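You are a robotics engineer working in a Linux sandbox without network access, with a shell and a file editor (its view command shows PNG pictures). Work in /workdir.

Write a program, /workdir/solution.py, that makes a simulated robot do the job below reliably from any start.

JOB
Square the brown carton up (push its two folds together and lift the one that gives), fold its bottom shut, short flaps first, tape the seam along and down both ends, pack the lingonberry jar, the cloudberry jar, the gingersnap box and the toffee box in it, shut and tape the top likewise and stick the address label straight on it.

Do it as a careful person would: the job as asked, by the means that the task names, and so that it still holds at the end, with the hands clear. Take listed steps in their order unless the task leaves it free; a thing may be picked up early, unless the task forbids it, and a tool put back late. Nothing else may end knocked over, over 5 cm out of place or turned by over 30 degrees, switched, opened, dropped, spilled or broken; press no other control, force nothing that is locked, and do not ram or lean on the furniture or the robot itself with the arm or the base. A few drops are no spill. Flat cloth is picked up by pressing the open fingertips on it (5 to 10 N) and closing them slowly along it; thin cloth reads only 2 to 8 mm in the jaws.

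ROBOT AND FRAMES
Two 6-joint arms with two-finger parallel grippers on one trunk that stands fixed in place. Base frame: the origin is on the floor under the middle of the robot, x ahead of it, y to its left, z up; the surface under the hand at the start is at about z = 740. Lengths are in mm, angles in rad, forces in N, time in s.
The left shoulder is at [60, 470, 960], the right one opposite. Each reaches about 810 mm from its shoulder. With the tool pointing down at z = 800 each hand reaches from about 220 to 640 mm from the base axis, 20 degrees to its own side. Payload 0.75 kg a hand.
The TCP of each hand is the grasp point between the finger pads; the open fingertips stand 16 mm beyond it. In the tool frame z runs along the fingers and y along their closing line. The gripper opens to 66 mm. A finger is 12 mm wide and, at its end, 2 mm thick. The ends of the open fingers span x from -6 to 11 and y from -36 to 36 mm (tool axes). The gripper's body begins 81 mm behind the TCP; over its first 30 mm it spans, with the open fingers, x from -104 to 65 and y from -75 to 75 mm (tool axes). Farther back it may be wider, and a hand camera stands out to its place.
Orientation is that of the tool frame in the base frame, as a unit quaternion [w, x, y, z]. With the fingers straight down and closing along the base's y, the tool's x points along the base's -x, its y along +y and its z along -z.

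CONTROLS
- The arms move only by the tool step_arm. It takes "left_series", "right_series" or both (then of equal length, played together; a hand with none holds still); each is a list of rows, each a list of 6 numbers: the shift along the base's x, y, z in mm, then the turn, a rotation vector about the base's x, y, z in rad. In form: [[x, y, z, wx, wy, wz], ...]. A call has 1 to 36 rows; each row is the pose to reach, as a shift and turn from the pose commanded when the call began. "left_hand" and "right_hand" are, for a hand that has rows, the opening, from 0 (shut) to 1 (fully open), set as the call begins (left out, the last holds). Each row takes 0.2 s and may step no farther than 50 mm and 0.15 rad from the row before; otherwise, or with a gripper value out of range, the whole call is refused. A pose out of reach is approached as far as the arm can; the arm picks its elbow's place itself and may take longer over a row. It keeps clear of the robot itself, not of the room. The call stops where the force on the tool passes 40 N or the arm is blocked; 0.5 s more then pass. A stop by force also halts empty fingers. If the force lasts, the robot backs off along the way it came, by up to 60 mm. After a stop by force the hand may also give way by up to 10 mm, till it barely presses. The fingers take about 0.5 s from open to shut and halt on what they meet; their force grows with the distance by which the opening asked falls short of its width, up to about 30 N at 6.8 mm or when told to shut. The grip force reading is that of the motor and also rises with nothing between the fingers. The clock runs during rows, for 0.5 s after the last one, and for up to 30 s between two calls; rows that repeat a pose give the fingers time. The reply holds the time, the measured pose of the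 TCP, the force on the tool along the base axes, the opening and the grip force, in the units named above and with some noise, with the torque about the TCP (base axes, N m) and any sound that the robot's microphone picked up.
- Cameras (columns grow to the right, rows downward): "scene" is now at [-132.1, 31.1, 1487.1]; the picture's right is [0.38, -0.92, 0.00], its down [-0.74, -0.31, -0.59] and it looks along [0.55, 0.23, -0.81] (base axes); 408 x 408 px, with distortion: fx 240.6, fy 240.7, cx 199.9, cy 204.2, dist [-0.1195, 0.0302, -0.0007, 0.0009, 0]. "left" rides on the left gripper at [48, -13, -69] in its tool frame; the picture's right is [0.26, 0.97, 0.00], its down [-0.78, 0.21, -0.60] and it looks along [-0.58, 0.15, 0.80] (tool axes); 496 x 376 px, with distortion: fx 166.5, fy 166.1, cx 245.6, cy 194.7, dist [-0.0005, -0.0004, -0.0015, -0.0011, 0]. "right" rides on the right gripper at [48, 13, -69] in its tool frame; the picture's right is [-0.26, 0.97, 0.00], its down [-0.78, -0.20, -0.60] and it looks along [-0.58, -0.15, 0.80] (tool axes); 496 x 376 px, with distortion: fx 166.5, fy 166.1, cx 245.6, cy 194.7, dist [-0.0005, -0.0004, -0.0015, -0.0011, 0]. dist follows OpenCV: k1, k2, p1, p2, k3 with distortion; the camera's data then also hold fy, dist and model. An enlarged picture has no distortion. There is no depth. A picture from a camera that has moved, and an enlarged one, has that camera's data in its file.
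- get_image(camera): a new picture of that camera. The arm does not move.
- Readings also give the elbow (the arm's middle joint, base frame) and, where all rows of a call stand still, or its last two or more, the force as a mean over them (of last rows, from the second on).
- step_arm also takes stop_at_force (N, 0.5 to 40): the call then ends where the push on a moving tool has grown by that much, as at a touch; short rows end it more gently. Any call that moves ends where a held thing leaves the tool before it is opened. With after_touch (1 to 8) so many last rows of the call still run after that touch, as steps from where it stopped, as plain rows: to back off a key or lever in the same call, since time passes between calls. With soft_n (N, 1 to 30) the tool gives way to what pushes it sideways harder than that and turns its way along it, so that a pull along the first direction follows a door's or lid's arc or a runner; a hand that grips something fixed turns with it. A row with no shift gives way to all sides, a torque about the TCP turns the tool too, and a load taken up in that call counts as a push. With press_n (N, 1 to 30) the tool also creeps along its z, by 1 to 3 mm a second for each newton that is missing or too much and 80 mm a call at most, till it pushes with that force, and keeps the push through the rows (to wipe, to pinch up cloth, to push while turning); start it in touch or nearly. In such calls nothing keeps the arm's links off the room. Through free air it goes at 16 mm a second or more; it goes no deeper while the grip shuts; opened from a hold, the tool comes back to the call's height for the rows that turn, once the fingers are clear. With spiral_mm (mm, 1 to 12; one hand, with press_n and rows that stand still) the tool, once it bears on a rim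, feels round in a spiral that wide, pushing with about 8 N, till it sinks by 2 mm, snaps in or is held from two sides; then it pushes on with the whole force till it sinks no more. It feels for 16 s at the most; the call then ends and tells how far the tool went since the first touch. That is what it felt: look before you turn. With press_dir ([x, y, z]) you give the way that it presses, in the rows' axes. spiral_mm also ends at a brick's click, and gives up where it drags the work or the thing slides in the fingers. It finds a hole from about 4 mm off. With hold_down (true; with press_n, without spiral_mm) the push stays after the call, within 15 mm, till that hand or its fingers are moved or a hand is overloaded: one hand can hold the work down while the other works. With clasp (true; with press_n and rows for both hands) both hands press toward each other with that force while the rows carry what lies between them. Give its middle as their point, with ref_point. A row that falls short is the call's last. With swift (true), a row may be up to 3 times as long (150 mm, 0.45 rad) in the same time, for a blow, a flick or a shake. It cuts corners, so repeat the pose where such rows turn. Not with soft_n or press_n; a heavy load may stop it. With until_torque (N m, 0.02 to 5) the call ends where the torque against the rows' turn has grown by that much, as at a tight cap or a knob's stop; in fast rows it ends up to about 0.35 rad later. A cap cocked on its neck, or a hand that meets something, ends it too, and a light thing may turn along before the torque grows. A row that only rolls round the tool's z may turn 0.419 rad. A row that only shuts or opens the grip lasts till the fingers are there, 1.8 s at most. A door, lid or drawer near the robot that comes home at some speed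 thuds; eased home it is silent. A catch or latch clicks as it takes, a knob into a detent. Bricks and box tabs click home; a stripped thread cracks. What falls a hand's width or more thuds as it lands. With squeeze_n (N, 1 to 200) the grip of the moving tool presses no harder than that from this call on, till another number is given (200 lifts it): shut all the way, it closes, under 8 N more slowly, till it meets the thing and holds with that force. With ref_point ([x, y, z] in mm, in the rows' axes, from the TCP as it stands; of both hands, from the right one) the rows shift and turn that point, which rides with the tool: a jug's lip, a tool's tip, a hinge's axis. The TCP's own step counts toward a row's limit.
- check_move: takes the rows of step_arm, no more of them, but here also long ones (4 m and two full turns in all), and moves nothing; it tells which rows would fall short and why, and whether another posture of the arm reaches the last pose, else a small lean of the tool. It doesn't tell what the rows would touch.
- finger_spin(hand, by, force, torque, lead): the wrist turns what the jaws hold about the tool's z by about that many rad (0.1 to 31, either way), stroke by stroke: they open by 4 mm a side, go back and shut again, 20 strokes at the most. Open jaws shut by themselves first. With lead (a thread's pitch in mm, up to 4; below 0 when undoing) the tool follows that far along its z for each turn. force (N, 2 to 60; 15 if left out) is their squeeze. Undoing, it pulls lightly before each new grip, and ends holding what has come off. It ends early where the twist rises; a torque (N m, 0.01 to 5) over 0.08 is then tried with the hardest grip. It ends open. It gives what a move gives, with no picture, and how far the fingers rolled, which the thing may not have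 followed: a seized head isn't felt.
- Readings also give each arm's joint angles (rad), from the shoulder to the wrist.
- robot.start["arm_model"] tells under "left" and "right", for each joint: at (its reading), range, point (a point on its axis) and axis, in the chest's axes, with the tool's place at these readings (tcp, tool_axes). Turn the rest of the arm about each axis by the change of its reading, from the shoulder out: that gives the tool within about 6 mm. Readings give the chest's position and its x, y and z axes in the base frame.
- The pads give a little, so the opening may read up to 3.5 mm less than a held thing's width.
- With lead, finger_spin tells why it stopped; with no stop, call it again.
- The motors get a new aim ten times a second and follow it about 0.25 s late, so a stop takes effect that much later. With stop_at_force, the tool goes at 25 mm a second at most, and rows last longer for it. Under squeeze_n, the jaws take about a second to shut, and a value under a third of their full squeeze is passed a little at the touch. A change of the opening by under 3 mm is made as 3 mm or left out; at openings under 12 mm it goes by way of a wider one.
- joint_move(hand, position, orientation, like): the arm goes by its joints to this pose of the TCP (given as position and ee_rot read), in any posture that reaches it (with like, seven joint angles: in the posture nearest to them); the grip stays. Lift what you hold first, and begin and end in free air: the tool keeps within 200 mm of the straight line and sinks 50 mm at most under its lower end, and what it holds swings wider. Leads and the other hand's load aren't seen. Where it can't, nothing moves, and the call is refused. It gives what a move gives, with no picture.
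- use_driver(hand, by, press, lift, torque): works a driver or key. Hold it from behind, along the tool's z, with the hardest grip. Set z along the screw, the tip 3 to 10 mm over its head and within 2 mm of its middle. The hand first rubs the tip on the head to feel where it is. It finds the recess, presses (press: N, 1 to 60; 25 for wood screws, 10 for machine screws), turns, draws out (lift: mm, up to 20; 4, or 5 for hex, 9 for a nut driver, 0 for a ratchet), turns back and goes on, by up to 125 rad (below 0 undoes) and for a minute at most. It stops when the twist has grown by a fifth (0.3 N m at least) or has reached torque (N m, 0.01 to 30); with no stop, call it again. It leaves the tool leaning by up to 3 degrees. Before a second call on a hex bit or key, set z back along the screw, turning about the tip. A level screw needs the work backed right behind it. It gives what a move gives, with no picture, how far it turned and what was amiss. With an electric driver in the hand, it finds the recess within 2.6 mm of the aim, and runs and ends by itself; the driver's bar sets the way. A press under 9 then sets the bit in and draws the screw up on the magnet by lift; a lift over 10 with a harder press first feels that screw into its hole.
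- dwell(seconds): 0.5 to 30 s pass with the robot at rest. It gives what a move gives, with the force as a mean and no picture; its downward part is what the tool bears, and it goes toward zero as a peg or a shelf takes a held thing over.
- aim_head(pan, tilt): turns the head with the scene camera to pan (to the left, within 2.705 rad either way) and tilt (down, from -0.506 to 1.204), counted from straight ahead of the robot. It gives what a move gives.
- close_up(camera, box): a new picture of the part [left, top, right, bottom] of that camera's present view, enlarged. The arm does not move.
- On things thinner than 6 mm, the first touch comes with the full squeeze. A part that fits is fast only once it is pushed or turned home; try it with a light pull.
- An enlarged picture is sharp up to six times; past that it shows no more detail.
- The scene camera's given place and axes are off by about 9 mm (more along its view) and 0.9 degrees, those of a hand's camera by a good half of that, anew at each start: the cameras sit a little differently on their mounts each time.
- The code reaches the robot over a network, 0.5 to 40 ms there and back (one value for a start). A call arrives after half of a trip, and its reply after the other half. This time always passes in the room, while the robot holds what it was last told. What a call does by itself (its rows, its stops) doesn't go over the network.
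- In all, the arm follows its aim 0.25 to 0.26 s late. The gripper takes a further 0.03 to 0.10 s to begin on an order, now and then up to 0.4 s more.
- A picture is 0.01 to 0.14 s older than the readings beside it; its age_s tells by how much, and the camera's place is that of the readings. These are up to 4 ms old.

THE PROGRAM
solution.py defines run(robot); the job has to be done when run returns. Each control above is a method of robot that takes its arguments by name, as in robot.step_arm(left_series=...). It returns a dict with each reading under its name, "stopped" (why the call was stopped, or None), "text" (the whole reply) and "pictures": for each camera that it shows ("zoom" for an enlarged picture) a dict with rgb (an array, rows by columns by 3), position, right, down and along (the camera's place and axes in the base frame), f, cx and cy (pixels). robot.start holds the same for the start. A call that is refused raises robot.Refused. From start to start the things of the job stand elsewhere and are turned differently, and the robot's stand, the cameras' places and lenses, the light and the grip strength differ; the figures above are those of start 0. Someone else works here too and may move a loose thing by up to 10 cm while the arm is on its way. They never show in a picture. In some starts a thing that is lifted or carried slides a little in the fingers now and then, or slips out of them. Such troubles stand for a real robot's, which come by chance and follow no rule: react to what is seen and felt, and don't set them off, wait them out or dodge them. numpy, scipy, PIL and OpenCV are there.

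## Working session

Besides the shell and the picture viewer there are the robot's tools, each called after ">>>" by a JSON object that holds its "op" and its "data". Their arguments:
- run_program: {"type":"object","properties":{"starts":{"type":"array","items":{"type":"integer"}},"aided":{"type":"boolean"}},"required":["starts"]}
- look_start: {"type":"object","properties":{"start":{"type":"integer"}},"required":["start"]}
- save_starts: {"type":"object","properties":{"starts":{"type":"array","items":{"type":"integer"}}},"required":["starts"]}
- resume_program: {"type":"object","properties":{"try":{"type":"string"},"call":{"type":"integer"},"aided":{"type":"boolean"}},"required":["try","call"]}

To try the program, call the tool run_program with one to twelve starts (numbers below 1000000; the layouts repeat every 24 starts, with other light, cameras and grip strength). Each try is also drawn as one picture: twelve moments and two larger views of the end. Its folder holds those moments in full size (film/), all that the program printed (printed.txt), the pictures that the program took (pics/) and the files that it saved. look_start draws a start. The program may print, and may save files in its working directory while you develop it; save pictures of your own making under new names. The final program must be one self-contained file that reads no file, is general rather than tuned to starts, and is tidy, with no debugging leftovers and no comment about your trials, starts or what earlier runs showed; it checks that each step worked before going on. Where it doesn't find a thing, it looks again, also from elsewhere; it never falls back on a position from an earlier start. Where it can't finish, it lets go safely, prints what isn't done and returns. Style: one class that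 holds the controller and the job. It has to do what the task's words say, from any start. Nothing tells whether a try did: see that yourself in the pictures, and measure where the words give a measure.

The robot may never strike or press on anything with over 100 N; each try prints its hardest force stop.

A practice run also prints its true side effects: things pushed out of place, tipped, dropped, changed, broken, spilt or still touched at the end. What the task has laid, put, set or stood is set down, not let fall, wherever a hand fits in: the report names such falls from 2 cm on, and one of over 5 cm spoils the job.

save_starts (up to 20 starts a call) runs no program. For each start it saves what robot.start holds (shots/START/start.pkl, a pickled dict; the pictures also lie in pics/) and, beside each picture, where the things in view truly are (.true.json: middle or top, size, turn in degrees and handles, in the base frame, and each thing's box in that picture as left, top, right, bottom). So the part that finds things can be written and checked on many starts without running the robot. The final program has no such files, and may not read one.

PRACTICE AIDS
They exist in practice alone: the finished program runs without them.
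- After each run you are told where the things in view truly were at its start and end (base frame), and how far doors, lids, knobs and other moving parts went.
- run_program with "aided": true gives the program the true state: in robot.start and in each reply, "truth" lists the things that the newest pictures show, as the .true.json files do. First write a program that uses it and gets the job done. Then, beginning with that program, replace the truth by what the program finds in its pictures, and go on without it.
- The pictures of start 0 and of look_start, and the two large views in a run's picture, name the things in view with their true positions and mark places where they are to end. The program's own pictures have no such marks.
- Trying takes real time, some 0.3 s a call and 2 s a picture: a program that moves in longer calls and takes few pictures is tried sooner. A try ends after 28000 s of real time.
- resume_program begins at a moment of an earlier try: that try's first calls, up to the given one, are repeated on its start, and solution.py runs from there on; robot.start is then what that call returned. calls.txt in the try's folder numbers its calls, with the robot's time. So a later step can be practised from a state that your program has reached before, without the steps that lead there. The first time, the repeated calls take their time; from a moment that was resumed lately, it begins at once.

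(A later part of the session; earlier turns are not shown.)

```bash
cd /workdir/dev; wc -l c*.py dev.py f1.py mock.py; cat go.sh; cat f1.py; ls /workdir | head -30
```

```text
   267 c0_geom.py
   210 c1_motion.py
   148 c2_cal.py
   226 c3_plan.py
   480 c4_shape.py
   459 c5_job.py
   222 c6_see.py
    60 cal.py
   177 dev.py
    10 f1.py
    52 mock.py
  2311 total
#!/bin/bash
# go.sh exp.py layout from to [state]
(echo "LAYOUT=$2; FROM='$3'; TO='$4'"; cat /workdir/dev/$1) > /tmp/exp.py; cd /workdir/dev; python3 mk.py /tmp/exp.py $5
def run(robot):
    b=B(robot)
    if not STATE:
        if b.mock(): b.overview=b.picture('scene'); b.true_world(layout_of(b))
        else: b.get_ready(); b.set_gauge()
        b.see_carton(); b.dump('cal')
    steps=[('cal',lambda:0),('sq',b.square_up),('st',lambda:b.stand_up(BOTTOM_UP)),('bot',b.fold_flaps),('tape',b.tape_end),('roll',b.roll_over),('up',lambda:b.stand_up(UPRIGHT)),('splay',b.splay),('pack',b.pack),('top',b.fold_flaps),('tape2',b.tape_end),('label',b.label)]
    names=[n for n,_ in steps]
    for n,f in steps[names.index(FROM):names.index(TO)+1]:
        t=time.process_time(); f(); b.dump(n); print('== %s done, cpu %.0f'%(n,time.process_time()-t))
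__pycache__
dev
pics
runs
shots
solution.py
start0
```

```bash
cd /workdir/dev; cat c4_shape.py
```

```text
CARD = 3.5
SIZES = dict(zip(ITEMS, (vec(85, 50, 40), vec(70, 45, 35), vec(52, 52, 66), vec(52, 52, 66))))
SIDES = ('near', 'right', 'far', 'left')
END = 103.5                                 # from the carton's middle to the outside of an end wall
BOTTOM_UP, UPRIGHT = 175.0, 105.5           # height of the shut end above the table
ROLLER, ROLLER_RADIUS = vec(141.5, -50.5, 0), 12.0
FIRST, LAST = 158.0, -168.0                 # where the roller begins and ends on the carton's outline
SPLAYED = vec(-58, 0, -58, 0)                # where the flaps rest while the carton is packed
TAPING = {'left': 1, 'right': -1}           # the sides to which the wrists are bent
LABEL = vec(76, 114)
LABEL_PINCH = 14.0                          # how far the fingertips reach onto it
GUN_HEIGHT = 29.0                           # of its middle plane when it lies on its side
GUN = [block((-153, -29, -18), (-14, -7, 18)), block((-14, -16, -27), (94, 33, 29)), block((16, -46, -27), (64, 63, 29)),
       block((-2, -34, -27), (82, 51, 29)), block((70, -45, -29), (135, -20, 29)), block((128, -63, -29), (154, -26, 29))]
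GUN_PINCH = (vec(-38, -18, -4), tool(180))  # the hand on the handle, its camera toward the nose
GUN_GRASP = relative(GUN_PINCH, (np.zeros(3), np.eye(3)))


def lying_carton(x, y, yaw, lean=90.0, shut=False):
    """The carton on a long wall whose middle is at x, y; its `upper` end faces the robot."""
    floor = (vec(x, y, TABLE), rz(yaw))
    return {'floor': floor, 'frame': within(floor, (vec(70 * cos(lean), 0, CARD + 70 * sin(lean)), rx(90))), 'lean': lean,
            'upper': np.zeros(4), 'lower': np.full(4, 90.0 * shut), 'top': None}


def yaw_of(frame):
    return bearing(frame[1][:, 0])


def squared(flat, shove):
    return lying_carton(*(flat['floor'][0] + shove * flat['floor'][1][:, 0])[:2], yaw_of(flat['floor']))


def item_boxes(name, frame):
    x, y, z = SIZES[name] / 2
    if 'jar' in name:
        return placed(frame, [(np.zeros(3), rz(a), vec(x, 0.42 * y, z)) for a in (0, 45, 90, 135)])
    return placed(frame, [block((-x, -y, -z), (x, y, z))])


def standing_carton(x, y, yaw, top, upper=(0, 0, 0, 0), lean=90.0):
    floor = (vec(x, y, TABLE), rz(yaw))
    return {'floor': floor, 'frame': raised(floor, top - 54), 'lean': lean, 'upper': vec(*upper),
            'lower': np.full(4, 90.0 * (top == UPRIGHT)), 'top': top}


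def carton_panels(carton):
    """Walls and flaps as boxes, by side and part."""
    slant = 70 * vec(cos(carton['lean']), sin(carton['lean']), 0)
    panels = {}
    for k, side in enumerate(SIDES):
        long, way = k % 2 == 0, 1 if k in (1, 2) else -1
        half, height = (100, 50.5) if long else (70, 47.0)
        wall = within(carton['frame'], (way * (slant if long else vec(100, 0, 0)),
                                        rz(180 * (k // 2) + (0 if long else carton['lean']))))
        panels[side, 'wall'] = placed(wall, [block((-half, -CARD, -height), (half, 0, height))])[0]
        for part, way in (('upper', 1), ('lower', -1)):
            hinge = within(wall, (way * height * UP, rx(-way * carton[part][k])))
            panels[side, part] = placed(hinge, [block((2.5 - half, -CARD, 0), (half - 2.5, 0, 70 * way))])[0]
    return panels


def carton_boxes(carton, *without):
    """The carton's panels, but for the upper flaps of the sides named."""
    return [b for (side, part), b in carton_panels(carton).items() if part != 'upper' or side not in without]


def on_floor(carton, poses):
    """A list of {hand: pose} in the carton's floor frame as a path for each hand."""
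    return {h: [within(carton['floor'], p[h]) for p in poses] for h in poses[0]}


def lifted(poses, by):
    return {h: raised(p, by) for h, p in poses.items()}


def facing(hand, dip, skew=0.0, roll=0.0):
    """Tool axes, in the carton's floor frame, of a hand that points at the carton from its own end."""
    return tool(90 + 90 * SIDE[hand] + skew, dip, roll)


def carried(carton, goal, lift):
    """The carton's frames on the way to a goal frame, with its lowest edge `lift` above the table."""
    corners = (skin(carton_boxes(carton), 500) - carton['frame'][0]) @ carton['frame'][1]
    frames = [between(carton['frame'], goal, part) for part in np.linspace(0, 1, 9)]
    return [carton['frame'], *[(vec(*p[:2], TABLE + lift - (corners @ r[2]).min()), r) for p, r in frames], goal]


def outline(top, way):
    """The roller's middle, and the outward normal, `way` mm from the middle of the seam, over the edge and down the end."""
    flat, radius = END - 6, ROLLER_RADIUS + 5
    angle = np.clip((abs(way) - flat) / radius, 0, math.pi / 2)
    normal = vec(np.sign(way) * math.sin(angle), 0, math.cos(angle))
    down = max(0.0, abs(way) - flat - radius * math.pi / 2)
    return vec(np.clip(way, -flat, flat), 0, top - 5 - down) + radius * normal, normal


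def leading(axes, normal, spots):
    """Of the tool's spots the one that first meets a face with this normal."""
    return min(spots, key=lambda s: normal @ axes @ vec(*s))


def span(frames, carton):
    """Points on the carton at each of its frames."""
    points = (skin(carton_boxes(carton), 45) - carton['frame'][0]) @ carton['frame'][1]
    return np.array([p + points @ r.T for p, r in frames])


class Moves:
    # ------------------------------------------------- the hands at the carton
    # Poses are in the carton's floor frame: x along it to the right, y away from the robot, z up from the table.

    @staticmethod
    def at_fold(hand, lean, squeeze, shove, across, dip, skew):
        """The left fingertips stop the left fold, and the right ones push the right fold up along its arc, while both
        shove the carton to the right. Past square, it rocks up on its right lower edge between them."""
        rock = np.interp(lean, (108, 150), (0, 34))
        along, out = (vec(cos(a), 0, sin(a)) for a in (lean - rock, lean - rock + 90))
        if hand == 'left':
            dip = np.interp(lean, (30, 80, 90, 112, 150), (dip, 42, 42, 37, 15))
            point = vec(min(0, 1.3 * squeeze) - np.interp(lean, (45, 88), (200, 202)), 0, 10.5 * cos(dip))
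            if lean > 88:
                point = 200 * vec(-cos(rock), 0, sin(rock)) + 11 * along + 0.5 * out + 4 * UP
        else:
            dip, skew = np.interp(lean, (10, 30), (dip, 55)), np.interp(lean, (20, 80), (skew, 0))
            point = 140 * along + vec(-squeeze, 0, 2)
            if lean > 88:
                point = np.interp(lean, (115, 135), (140, 130)) * along + 3 * out + 4 * UP
        return reaching(vec(100 + np.interp(lean, (30, 80), (0, shove)), across, 0) + point, facing(hand, dip, -SIDE[hand] * skew), TOE)

    @staticmethod
    def on_flat(hand, x, dip, skew):
        return reaching(vec(x, 0, np.interp(x, (-100, 40), (7, 12))), facing(hand, dip, skew), HEEL)

    @staticmethod
    def at_short_flap(hand, top, angle, skew):
        """The upper finger of the open hand on a short flap; the lower one stays outside the wall."""
        dip, radius = np.interp(angle, (90, 135, 145), (58, 66, 70)), np.interp(angle, (90, 105), (52, 50))
        side = SIDE[hand]
        axes = facing(hand, dip, skew, 90 * side)
        normal = vec(side * cos(angle), 0, sin(angle))
        point = vec(side * (100 - radius * sin(angle)), 0, top - 7 + radius * cos(angle)) + CARD * normal
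        return reaching(point, axes, leading(axes, normal, [(5, y * np.sign(axes[2, 1]), TIP) for y in (33, 35)]))

    @staticmethod
    def at_long_flap(hand, top, angle, radius, side, skew, dip, inside=False):
        """The shut hand on the near flap (side -1) or on the far one. A flap that leans out is lifted by its edge."""
        axes = facing(hand, dip, skew * side * SIDE[hand])
        normal = vec(0, side * cos(angle), sin(angle))
        point = vec(SIDE[hand] * np.interp(angle, (45, 80), (0, 8)), side * (70 - radius * sin(angle)), top - CARD + radius * cos(angle))
        corners = [(x, y, TIP) for x in (TOE[0], HEEL[0]) for y in (-3, 3)]
        if inside:
            return reaching(point, axes, leading(axes, -normal, corners))
        if angle < 0:
            point, normal = vec(0, side * (70 - 76 * sin(angle)), top - CARD + 70 * cos(angle) + radius - 70), vec(0, side, 0)
        return reaching(point + CARD * normal, axes, leading(axes, normal, corners))

    @staticmethod
    def on_top(top, height, x, y, skew, dip):
        """The open left hand on the shut flaps."""
        return reaching(vec(x, y, top + height), facing('left', dip, skew), HEEL)

    @staticmethod
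    def at_seam(grasp, top, way, lean, off=0.0, y=0.0):
        """The right hand with the gun's roller `off` the carton's outline; at lean 0 the gun's nose points down."""
        middle, normal = outline(top, way)
        axes = np.column_stack([(sin(lean), 0, -cos(lean)), (cos(lean), 0, sin(lean)), (0, -1, 0)])
        return carrier((middle + off * normal + vec(0, y, 0) - axes @ ROLLER, axes), grasp)

    @staticmethod
    def at_end_wall(hand, squeeze, roll, tilt):
        """In the carton's own frame: the fingertips on an end wall, near the shut bottom."""
        side = SIDE[hand]
        axes = facing(hand, 0, 0, -side * roll) @ ry(tilt)
        return reaching(vec(side * (END - squeeze), -24, 16), axes, leading(axes, vec(side, 0, 0), [TOE, HEEL]))

    # ------------------------------------------------------------ the variants

    @staticmethod
    def ways_of_each(carton, keys, poses):
        """For each hand its variants: poses(hand, *key) in the carton's floor frame, entered from above."""
        def ways(hand):
            for key in keys[hand]:
                path = [within(carton['floor'], p) for p in poses(hand, *key)]
                yield key, [raised(path[0], 55), *path]
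        return {h: ways(h) for h in keys}

    def drag_ways(self, carton, goal):
        """Fingertips press on the flat carton and drag it; it takes both hands to turn it."""
        frames = [relative(carton['floor'], between(carton['floor'], goal['floor'], t)) for t in np.linspace(0, 1, 5)]
        spots = {'left': -40, 'right': 160} if abs(yaw_of(frames[-1])) > 5 else {'right': 80}
        frames = frames if len(spots) == 2 else [(position, np.eye(3)) for position, _ in frames]
        keys = {h: [(x, d, s) for d in (70, 55, 45) for s in (0, 25, 50, -25)] for h, x in spots.items()}
        return self.ways_of_each(carton, keys, lambda h, *key: [within(f, self.on_flat(h, *key)) for f in frames])

    def square_ways(self, carton, shove):
        keys = {h: [(a, d, s) for d in dips for s in (0, 20, 38) for a in (0, -25, 25)] for h, dips in (('left', (62, 66)), ('right', (55, 62)))}
        stations = [(carton['lean'], -14)] + [s for s in ((10, 8), (30, 5), (80, 2), (110, 0), (130, 0), (146, 0)) if s[0] > carton['lean']]
        return self.ways_of_each(carton, keys, lambda h, *key: [self.at_fold(h, *s, shove, *key) for s in stations])

    def short_flap_ways(self, carton):
        return self.ways_of_each(carton, dict.fromkeys(HANDS, ((0,), (12,), (-12,), (-22,))),
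                                 lambda h, skew: [self.at_short_flap(h, carton['top'], a, skew) for a in (-25, 30, 90, 135, 160)])

    def long_flap_path(self, carton, hand, side, skew, dip, x=0.0):
        top, start = carton['top'], min(0, carton['upper'][1 + side])
        stations = [(part * start, 55) for part in (1, 0.7, 0.35) if start < -12 or part == 1]
        stations += [(0, 55), (20, 55), (45, 55), (60, 50), (75, 45), (95, 42)]
        path = [self.at_long_flap(hand, top, *station, side, skew, dip) for station in stations]
        outside = path[0][0] + vec(0, 20 * side, -2), path[0][1]
        return [within(carton['floor'], (p + vec(SIDE[hand] * x, 0, 0), r)) for p, r in (raised(outside, 70), outside, *path)]

    def long_flap_ways(self, carton, hand, side):
        for dip, skew in itertools.product((50, 60), (12, 0, 25, -12)):
            yield (skew, dip), {hand: self.long_flap_path(carton, hand, side, skew, dip)}

    def first_flap_ways(self, carton):
        """One hand folds a long flap. Meanwhile the other one holds the empty carton by the opposite flap,
        or keeps both short flaps of the packed one down."""
        top, panels = carton['top'], carton_panels(carton)
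        for dip, (hand, side), (lean, way), skew in itertools.product(
                (50, 40), [(h, s) for s in (-1, 1) for h in HANDS], ((90, -1), (80, 1), (90, 1), (80, -1)), (0, 12, -12)):
            other, k = OTHER[hand], 1 - side
            if top == UPRIGHT:
                hold = within(carton['floor'], reaching(vec(0, -26 * side, top - 19), tool(90 * way * side, lean), (5, 0, TIP)))
            else:
                hold = within(panels[SIDES[k], 'upper'], (vec(0, 0, 18), rz(-90 * k) @ facing(other, lean - 22 + 10 * way)))
            path = self.long_flap_path(carton, hand, side, skew, dip, 62 if top == UPRIGHT else 10)
            yield (hand, side, skew, dip), {hand: path, other: [raised(hold, 85), hold]}

    def splay_ways(self, carton):
        """Each hand bends one long flap out of the way."""
        return tuple(self.ways_of_each(carton, {h: [(way * SIDE[h], s, d) for d in (50, 60) for s in (25, 12, 0, -12)] for h in HANDS},
                                       lambda h, *key: [self.at_long_flap(h, carton['top'], a, 55, *key, True) for a in (20, -30, -70, -110)])
                     for way in (1, -1))

    def first_end_ways(self, carton, grasp):
        top = carton['top']
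        for lean in (-55, -45, -35):
            gun = [self.at_seam(grasp, top, *p) for p in ((FIRST, lean, 25), (FIRST, lean), (124, lean), (95, -10), (25, -5))]
            for hold in ((-12, 0, 0, 45), (-12, 0, 0, 37), (-12, 0, 15, 37)):
                yield (lean, hold), on_floor(carton, [{'left': self.on_top(top, 0, *hold), 'right': g} for g in gun])

    def last_end_way(self, carton, grasp, avoid):
        """The room, the gun's lean and the left hand's hold for the left end, where the arms cross."""
        top, walls, gun = carton['top'], carton_boxes(carton), placed(grasp, GUN)
        holds = list(itertools.product((10, -30), (0, 35), (-10, 15, -30, 35, -50), (45, 55, 35, 65)))
        poses = [within(carton['floor'], self.on_top(top, -6, *hold)) for hold in holds]
        left, reach = inverse('left', *map(np.array, zip(*poses)), TAPING['left'])
        reach = np.minimum(reach, self.clearance('left', left, avoid, walls, 66, []) - 4) + 10
        best = (-np.inf, None, None)
        for lean in (74, 66, 58):
            path = [within(carton['floor'], self.at_seam(grasp, top, *p)) for p in ((-125, lean, 12), (-134, lean, -5), (LAST, lean))]
            right, room = inverse('right', *map(np.array, zip(*path)), TAPING['right'])
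            room = min(room.min(), self.clearance('right', right, avoid, walls, 22, gun).min() + 6)
            if room > best[0]:
                apart = self.clearance('left', left, [], self.arm_boxes('right', right[1], 22, gun), 66, []) - 4
                rooms = np.minimum(np.minimum(apart, reach), room)
                k = np.argmax(rooms + 0.05 * np.minimum(apart, 50))
                best = max(best, (rooms[k], lean, holds[k]), key=lambda b: min(b[0], 16))
        return best

    def pinch_ways(self, carton, goal):
        """A hand pinches a flap and carries the carton to its goal."""
        frames = carried(carton, goal['frame'], 12)
        panels = carton_panels(carton)
        pinches = [(h, 2, 0, facing(h, dip)) for h in HANDS[::-1] for dip in (70, 55, 85)]
        if carton['top'] is None:
            pinches = [(h, 2 - SIDE[h], across * SIDE[h], rx(-90) @ tool(90, dip)) for h in HANDS[::-1]
                       for dip, across in ((48, -13), (35, 5), (25, 25))] + pinches
        for key, (hand, k, across, axes) in enumerate(pinches):
            pinch = within(relative(carton['frame'], panels[SIDES[k], 'upper']), (vec(across, 0, 18), rz(-90 * k) @ axes))
            path = [within(f, pinch) for f in frames]
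            entry = backed((path[0][0] + 20 * carton['frame'][1][:, 2], path[0][1]), 32)
            yield key, {hand: [entry, *path, raised(path[-1], 50)]}

    def push_ways(self, carton, by):
        """The open right hand pushes the lying carton away from the robot by the edge of its uppermost flap."""
        for dip, heading in itertools.product((75, 88), (90, -90)):
            path = [within(carton['floor'], reaching(vec(0, y - 127, 132), tool(heading, dip), (5, 0, TIP))) for y in (-15, by)]
            yield (dip, heading), {'right': [raised(path[0], 50), *path, raised(between(*path, 1 - 12 / by), 50)]}

    def roll_over_ways(self, carton, goal):
        """The hands clasp the carton by its ends and roll it away from the robot onto its side."""
        frames = carried(carton, (goal['frame'][0], goal['frame'][1] @ rx(180)), 10)

        def ways(hand):
            for key in [(roll, tilt) for tilt in (12, 24, 33, -24) for roll in (60, 90, 30, 10)]:
                loose = self.at_end_wall(hand, -22, *key)
                path = [within(frames[0], loose), *[within(f, self.at_end_wall(hand, 0, *key)) for f in frames], within(frames[-1], loose)]
                yield key, [raised(path[0], 40), *path, raised(path[-1], 40)]
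        return {h: ways(h) for h in HANDS}

    @staticmethod
    def gun_ways(gun, grasp=GUN_GRASP):
        """The right hand takes the lying gun by its handle and rolls it up on its tape, so that it can't swivel."""
        for skew in (0, -6, 6, -12, 12):
            for way in (-1, 1):
                skewed = relative((np.zeros(3), rz(-skew)), grasp)
                path = [carrier((vec(*gun[0][:2], TABLE + (63 if way < 0 else 50) * sin(a) + GUN_HEIGHT * cos(a)), gun[1] @ rx(-way * a)),
                                grasp if a else skewed) for a in (0, 15, 30, 45, 58)]
                yield (skew, way), {'right': [raised(path[0], 70), *path, raised(path[-1], 130)]}

    @staticmethod
    def item_grasp(name, dip):
        """The tool's pose in an item's frame."""
        return vec(0, 0, SIZES[name][2] / 2 - (12 if 'jar' in name else 11)), tool(0, dip)

    def item_ways(self, hand, name, frame, dips):
        """Down onto an item, or onto its place, from above."""
        toward = bearing(frame[0] - shoulder_of(hand))
        yaws = toward + np.arange(0, 360, 30) if 'jar' in name else yaw_of(frame) + vec(0, 180)
        for dip in dips:
            for yaw in sorted(yaws, key=lambda a: abs(wrap(a - toward))):
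                pose = within((frame[0], rz(yaw)), self.item_grasp(name, dip))
                yield dip, {hand: [raised(pose, 75), pose]}

    def packing_ways(self, name, dips=(78, 85, 70, 62)):
        """The jars go in the middle, and the boxes at the ends, where the hand has to lean inward with them."""
        half, end = SIZES[name] / 2, 1 - 2 * (ITEMS.index(name) % 2)
        for dip, heading in itertools.product(dips, (90, -90)):
            if 'jar' in name:
                frames = [(vec(0, y * end, 5 + half[2]), rz(heading)) for y in (32, 30)]
            else:
                frames = [within((vec(x * end, y * np.sign(heading), 8), ry(-lean * end)), (vec(end * half[1], 0, half[2]), rz(heading)))
                          for x, lean in ((42, 22), (39, 22), (41, 26), (38, 18)) for y in (60 - half[0], 50 - half[0])]
            for frame in frames:
                frame = within(self.carton['floor'], frame)
                pose = within(frame, self.item_grasp(name, dip))
                yield (dip, frame), {'right': [raised(pose, 185), raised(pose, 60), pose]}

    @staticmethod
    def label_grasp(skew, dip, roll):
        """The tool's pose in the frame of the label's pinched end; x runs along the label."""
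        return reaching(np.zeros(3), tool(skew, dip, roll), (4, 0, TIP))

    def peel_ways(self, label):
        """The left hand pinches the end of the label that hangs over the feeder's edge, and draws it off."""
        end = within(label, (vec(0, LABEL_PINCH - LABEL[1] / 2, 0), rz(90)))
        for dip, skew, roll in itertools.product((12, 20), (0, -15, 15, -30, 30, -45), (90, -90)):
            pose = within(end, self.label_grasp(skew, dip, roll))
            path = [raised(backed(pose, 45), 30), backed(pose, 45), pose, raised(pose, 60), raised(pose, 130)]
            yield (skew, dip, roll), {'left': path}

    def over_top(self, key, y, height, slope, x=0.0):
        """The left hand with the label's pinched end at a height over the carton, and the label sloping down from it."""
        end = vec(x + LABEL_PINCH - LABEL[1] / 2, y, UPRIGHT + height), ry(slope)
        return within(end, self.label_grasp(*key))

    def on_label(self, x, y, skew, dip):
        return reaching(vec(x, y, UPRIGHT), facing('right', dip, skew), HEEL)

    def wipe_ways(self, y):
        for dip, skew in itertools.product((55, 65, 45), (0, 12, -12)):
            yield (skew, dip), {'right': [within(self.carton['floor'], self.on_label(x, y, skew, dip)) for x in (50, -52)]}

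    # -------------------------------------------------------------- the places

    def foot_room(self, carton, frames, without=()):
        """How far the carton keeps from other things at these frames."""
        return gaps(span(frames, carton), self.obstacles('carton', *without)).min()

    @staticmethod
    def best_of(candidates, tests, enough):
        """The first candidate that has enough room in all tests, else the one with the most: its room and itself."""
        best = (-12.0, None)
        for candidate in candidates:
            room = np.inf
            for test in tests:
                room = min(room, test(candidate, best[0] + 1))
                if room <= best[0] + 1.5:
                    break
            else:
                best = (room, candidate)
                if room >= enough:
                    break
        return best

    def room_for(self, ways, opening, beat, without=(), **options):
        return self.choose(ways, self.obstacles('carton', *without), [], 12, beat, openings=dict.fromkeys(HANDS, opening), **options)[0]

    def standing_place(self, lying, top, beat=-12.0):
        """Where a lying carton can be stood up."""
        x, y = lying['floor'][0][:2]
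        yaw = yaw_of(lying['floor'])
        places = (standing_carton(u, v, w, top) for w in (yaw, -90) for v in (y, y + 40, y - 40) for u in (330, 300, 360, 275))
        return self.best_of(places, [lambda c, b: self.foot_room(lying, carried(lying, c['frame'], 12)[1:]) + 5,
                                     lambda c, b: self.room_for(self.pinch_ways(lying, c), 30, max(b, beat))], 10)

    def squaring_place(self, flat):
        """The nearest place where there is room to square the flat carton up and stand it up, and how far to shove it."""
        x, y = within(flat['floor'], (vec(70, 0, 0), np.eye(3)))[0][:2]
        yaw = yaw_of(flat['floor'])
        moves = sorted(itertools.product(range(330, 481, 20), range(-160, 161, 20), {-90, -80, -70, -100, yaw}),
                       key=lambda m: math.hypot(m[0] - x, m[1], 2 * (m[2] - yaw)))
        places = itertools.chain([flat], (lying_carton(u - 70 * cos(w), y + v - 70 * sin(w), w, flat['lean']) for u, v, w in moves))
        least = min(self.foot_room(flat, [flat['frame']]) - 1, 8)
        places = (c for c in places if self.foot_room(flat, [between(flat['frame'], c['frame'], t) for t in (0.3, 0.6, 1)]) >= least)
        return self.squaring_room(flat, places)

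    def squaring_room(self, flat, places):
        return self.best_of(((c, shove) for c in places for shove in (45, 0, 80)), [
            lambda c, b: self.room_for(self.square_ways(*c), 0, b),
            lambda c, b: np.inf if c[0] is flat else self.room_for(self.drag_ways(flat, c[0]), 66, b),
            lambda c, b: self.pushed_place(squared(*c), BOTTOM_UP, b)[0] + 3], 6)

    def pushed_place(self, lying, top, beat=-12.0):
        """How far the lying carton has to be pushed away from the robot to be stood up."""
        def pushed(by):
            return lying_carton(*within(lying['floor'], (vec(0, by, 0), np.eye(3)))[0][:2], yaw_of(lying['floor']), lying['lean'], top == UPRIGHT)

        ahead = max(0.0, 380 - lying['floor'][0][0])
        return self.best_of([ahead + by for by in (0, 25, 50, 80) if not 0 < ahead + by < 20], [
            lambda by, b: self.foot_room(lying, [pushed(by)['frame']]) + 5 if by else np.inf,
            lambda by, b: self.room_for(self.push_ways(lying, by), 66, max(b, beat)) if by else np.inf,
            lambda by, b: self.standing_place(pushed(by), top, max(b, beat))[0]], 5)

    def lying_place(self, carton, beat=-12.0):
        """Where the carton, its bottom taped, can be rolled over and then stood up."""
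        y = carton['floor'][0][1]
        places = (lying_carton(u, y + v, w, shut=True) for w in (-70, -85) for v in (-30, 0, -70) for u in (420, 400, 445, 380, 470))
        return self.best_of(places, [
            lambda c, b: self.foot_room(carton, carried(carton, (c['frame'][0], c['frame'][1] @ rx(180)), 10)[1:]) + 5,
            lambda c, b: self.room_for(self.roll_over_ways(carton, c), 32, max(b, beat)),
            lambda c, b: self.standing_place(c, UPRIGHT, max(b, beat))[0]], 10)

    def working_place(self, top):
        """Where the hands have room to shut and tape the carton."""
        gone = ITEMS if top == UPRIGHT else ()
        free = self.obstacles('carton', 'gun', *gone)
        grips = {'left': 66, 'right': 22}
        shut = lambda c: {**c, 'upper': np.full(4, 90.0)}
        tests = [lambda c, b: self.foot_room(c, [c['frame']]) + 5,
                 lambda c, b: self.last_end_way(shut(c), GUN_GRASP, free)[0],
                 lambda c, b: self.room_for(self.short_flap_ways(c), 66, b, gone) + 5,
                 lambda c, b: self.room_for(self.first_flap_ways({**c, 'upper': SPLAYED * (top == UPRIGHT)}), 40, b - 5, gone) + 5,
                 lambda c, b: self.choose(self.first_end_ways(shut(c), GUN_GRASP), free, carton_boxes(shut(c)), 20, b, openings=grips,
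                                          held={'right': placed(GUN_GRASP, GUN)}, bends=TAPING)[0]]
        if top == BOTTOM_UP:
            tests.append(lambda c, b: self.lying_place(shut(c), b - 5)[0] + 5)
        else:
            tests.append(lambda c, b: self.room_for(self.splay_ways(c), 0, b - 5) + 5)
        spots = sorted(itertools.product(range(300, 441, 20), range(-240, -19, 20), (-45, -55, -65, -75)),
                       key=lambda s: math.hypot(s[0] - 350, s[1] + 100, 4 * (s[2] + 60)))
        return self.best_of((standing_carton(*s, top) for s in spots), tests, 15)

    def packing_way(self, name, dips=(78, 85, 70, 62)):
        sides = [b for (_, part), b in carton_panels(self.carton).items() if part != 'lower']
        avoid, best = self.obstacles('carton', name) + sides, (-np.inf,)
        for dip in dips:
            held = placed(relative(self.item_grasp(name, dip), (np.zeros(3), np.eye(3))), [block(-SIZES[name] / 2, SIZES[name] / 2)])
            found = self.choose(self.packing_ways(name, [dip]), avoid, [], 6, openings={'right': SIZES[name][1] + 8},
                                held={'right': [] if 'jar' in name else held}, bends={'right': 1})
            best = max(best, found, key=lambda f: f[0])
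        return best

    def item_room(self, hand, name, frame, dips, beat=-np.inf):
        return self.choose(self.item_ways(hand, name, frame, dips), self.obstacles(name), [], 8, beat,
                           openings={hand: min(66, SIZES[name][1] + 16)}, bends={hand: 1})

    def passing_place(self, name, dip):
        """Where the left hand can set an item down for the right hand to take it at this dip."""
        start, half = self.things[name], SIZES[name] / 2
        dips = [d for d in (75, 60, 48) if self.item_room('left', name, start, [d], 0)[0] > 1]
        others = self.obstacles(name, 'board')

        def places():
            for x, y in sorted(itertools.product(range(240, 481, 20), range(-220, 161, 20)), key=lambda p: math.hypot(p[0] - 300, p[1])):
                for yaw in (0,) if 'jar' in name else (-90, -65, -115, -40):
                    points = vec(x, y, TABLE + 4) + skin([block(-half * (1, 1, 0), half * (1, 1, 0))], 30) @ rz(yaw).T
                    board = gaps(points[:, None], self.world['board'])
                    if board.min() > 10 or gaps((points[:, None] + vec(x, y, TABLE + 4)) / 2, self.world['board']).max() < -3.9:
                        level = TABLE + (0 if board.min() > 10 else 8)
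                        if gaps((points + 15 * UP)[None], others)[0] > 18:
                            yield vec(x, y, level + half[2]), rz(yaw)

        room, place = self.best_of(places(), [lambda f, b: self.item_room('right', name, f, [dip], b)[0],
                                              lambda f, b: self.item_room('left', name, f, dips, b)[0]], 8)
        return room, place, dips
```

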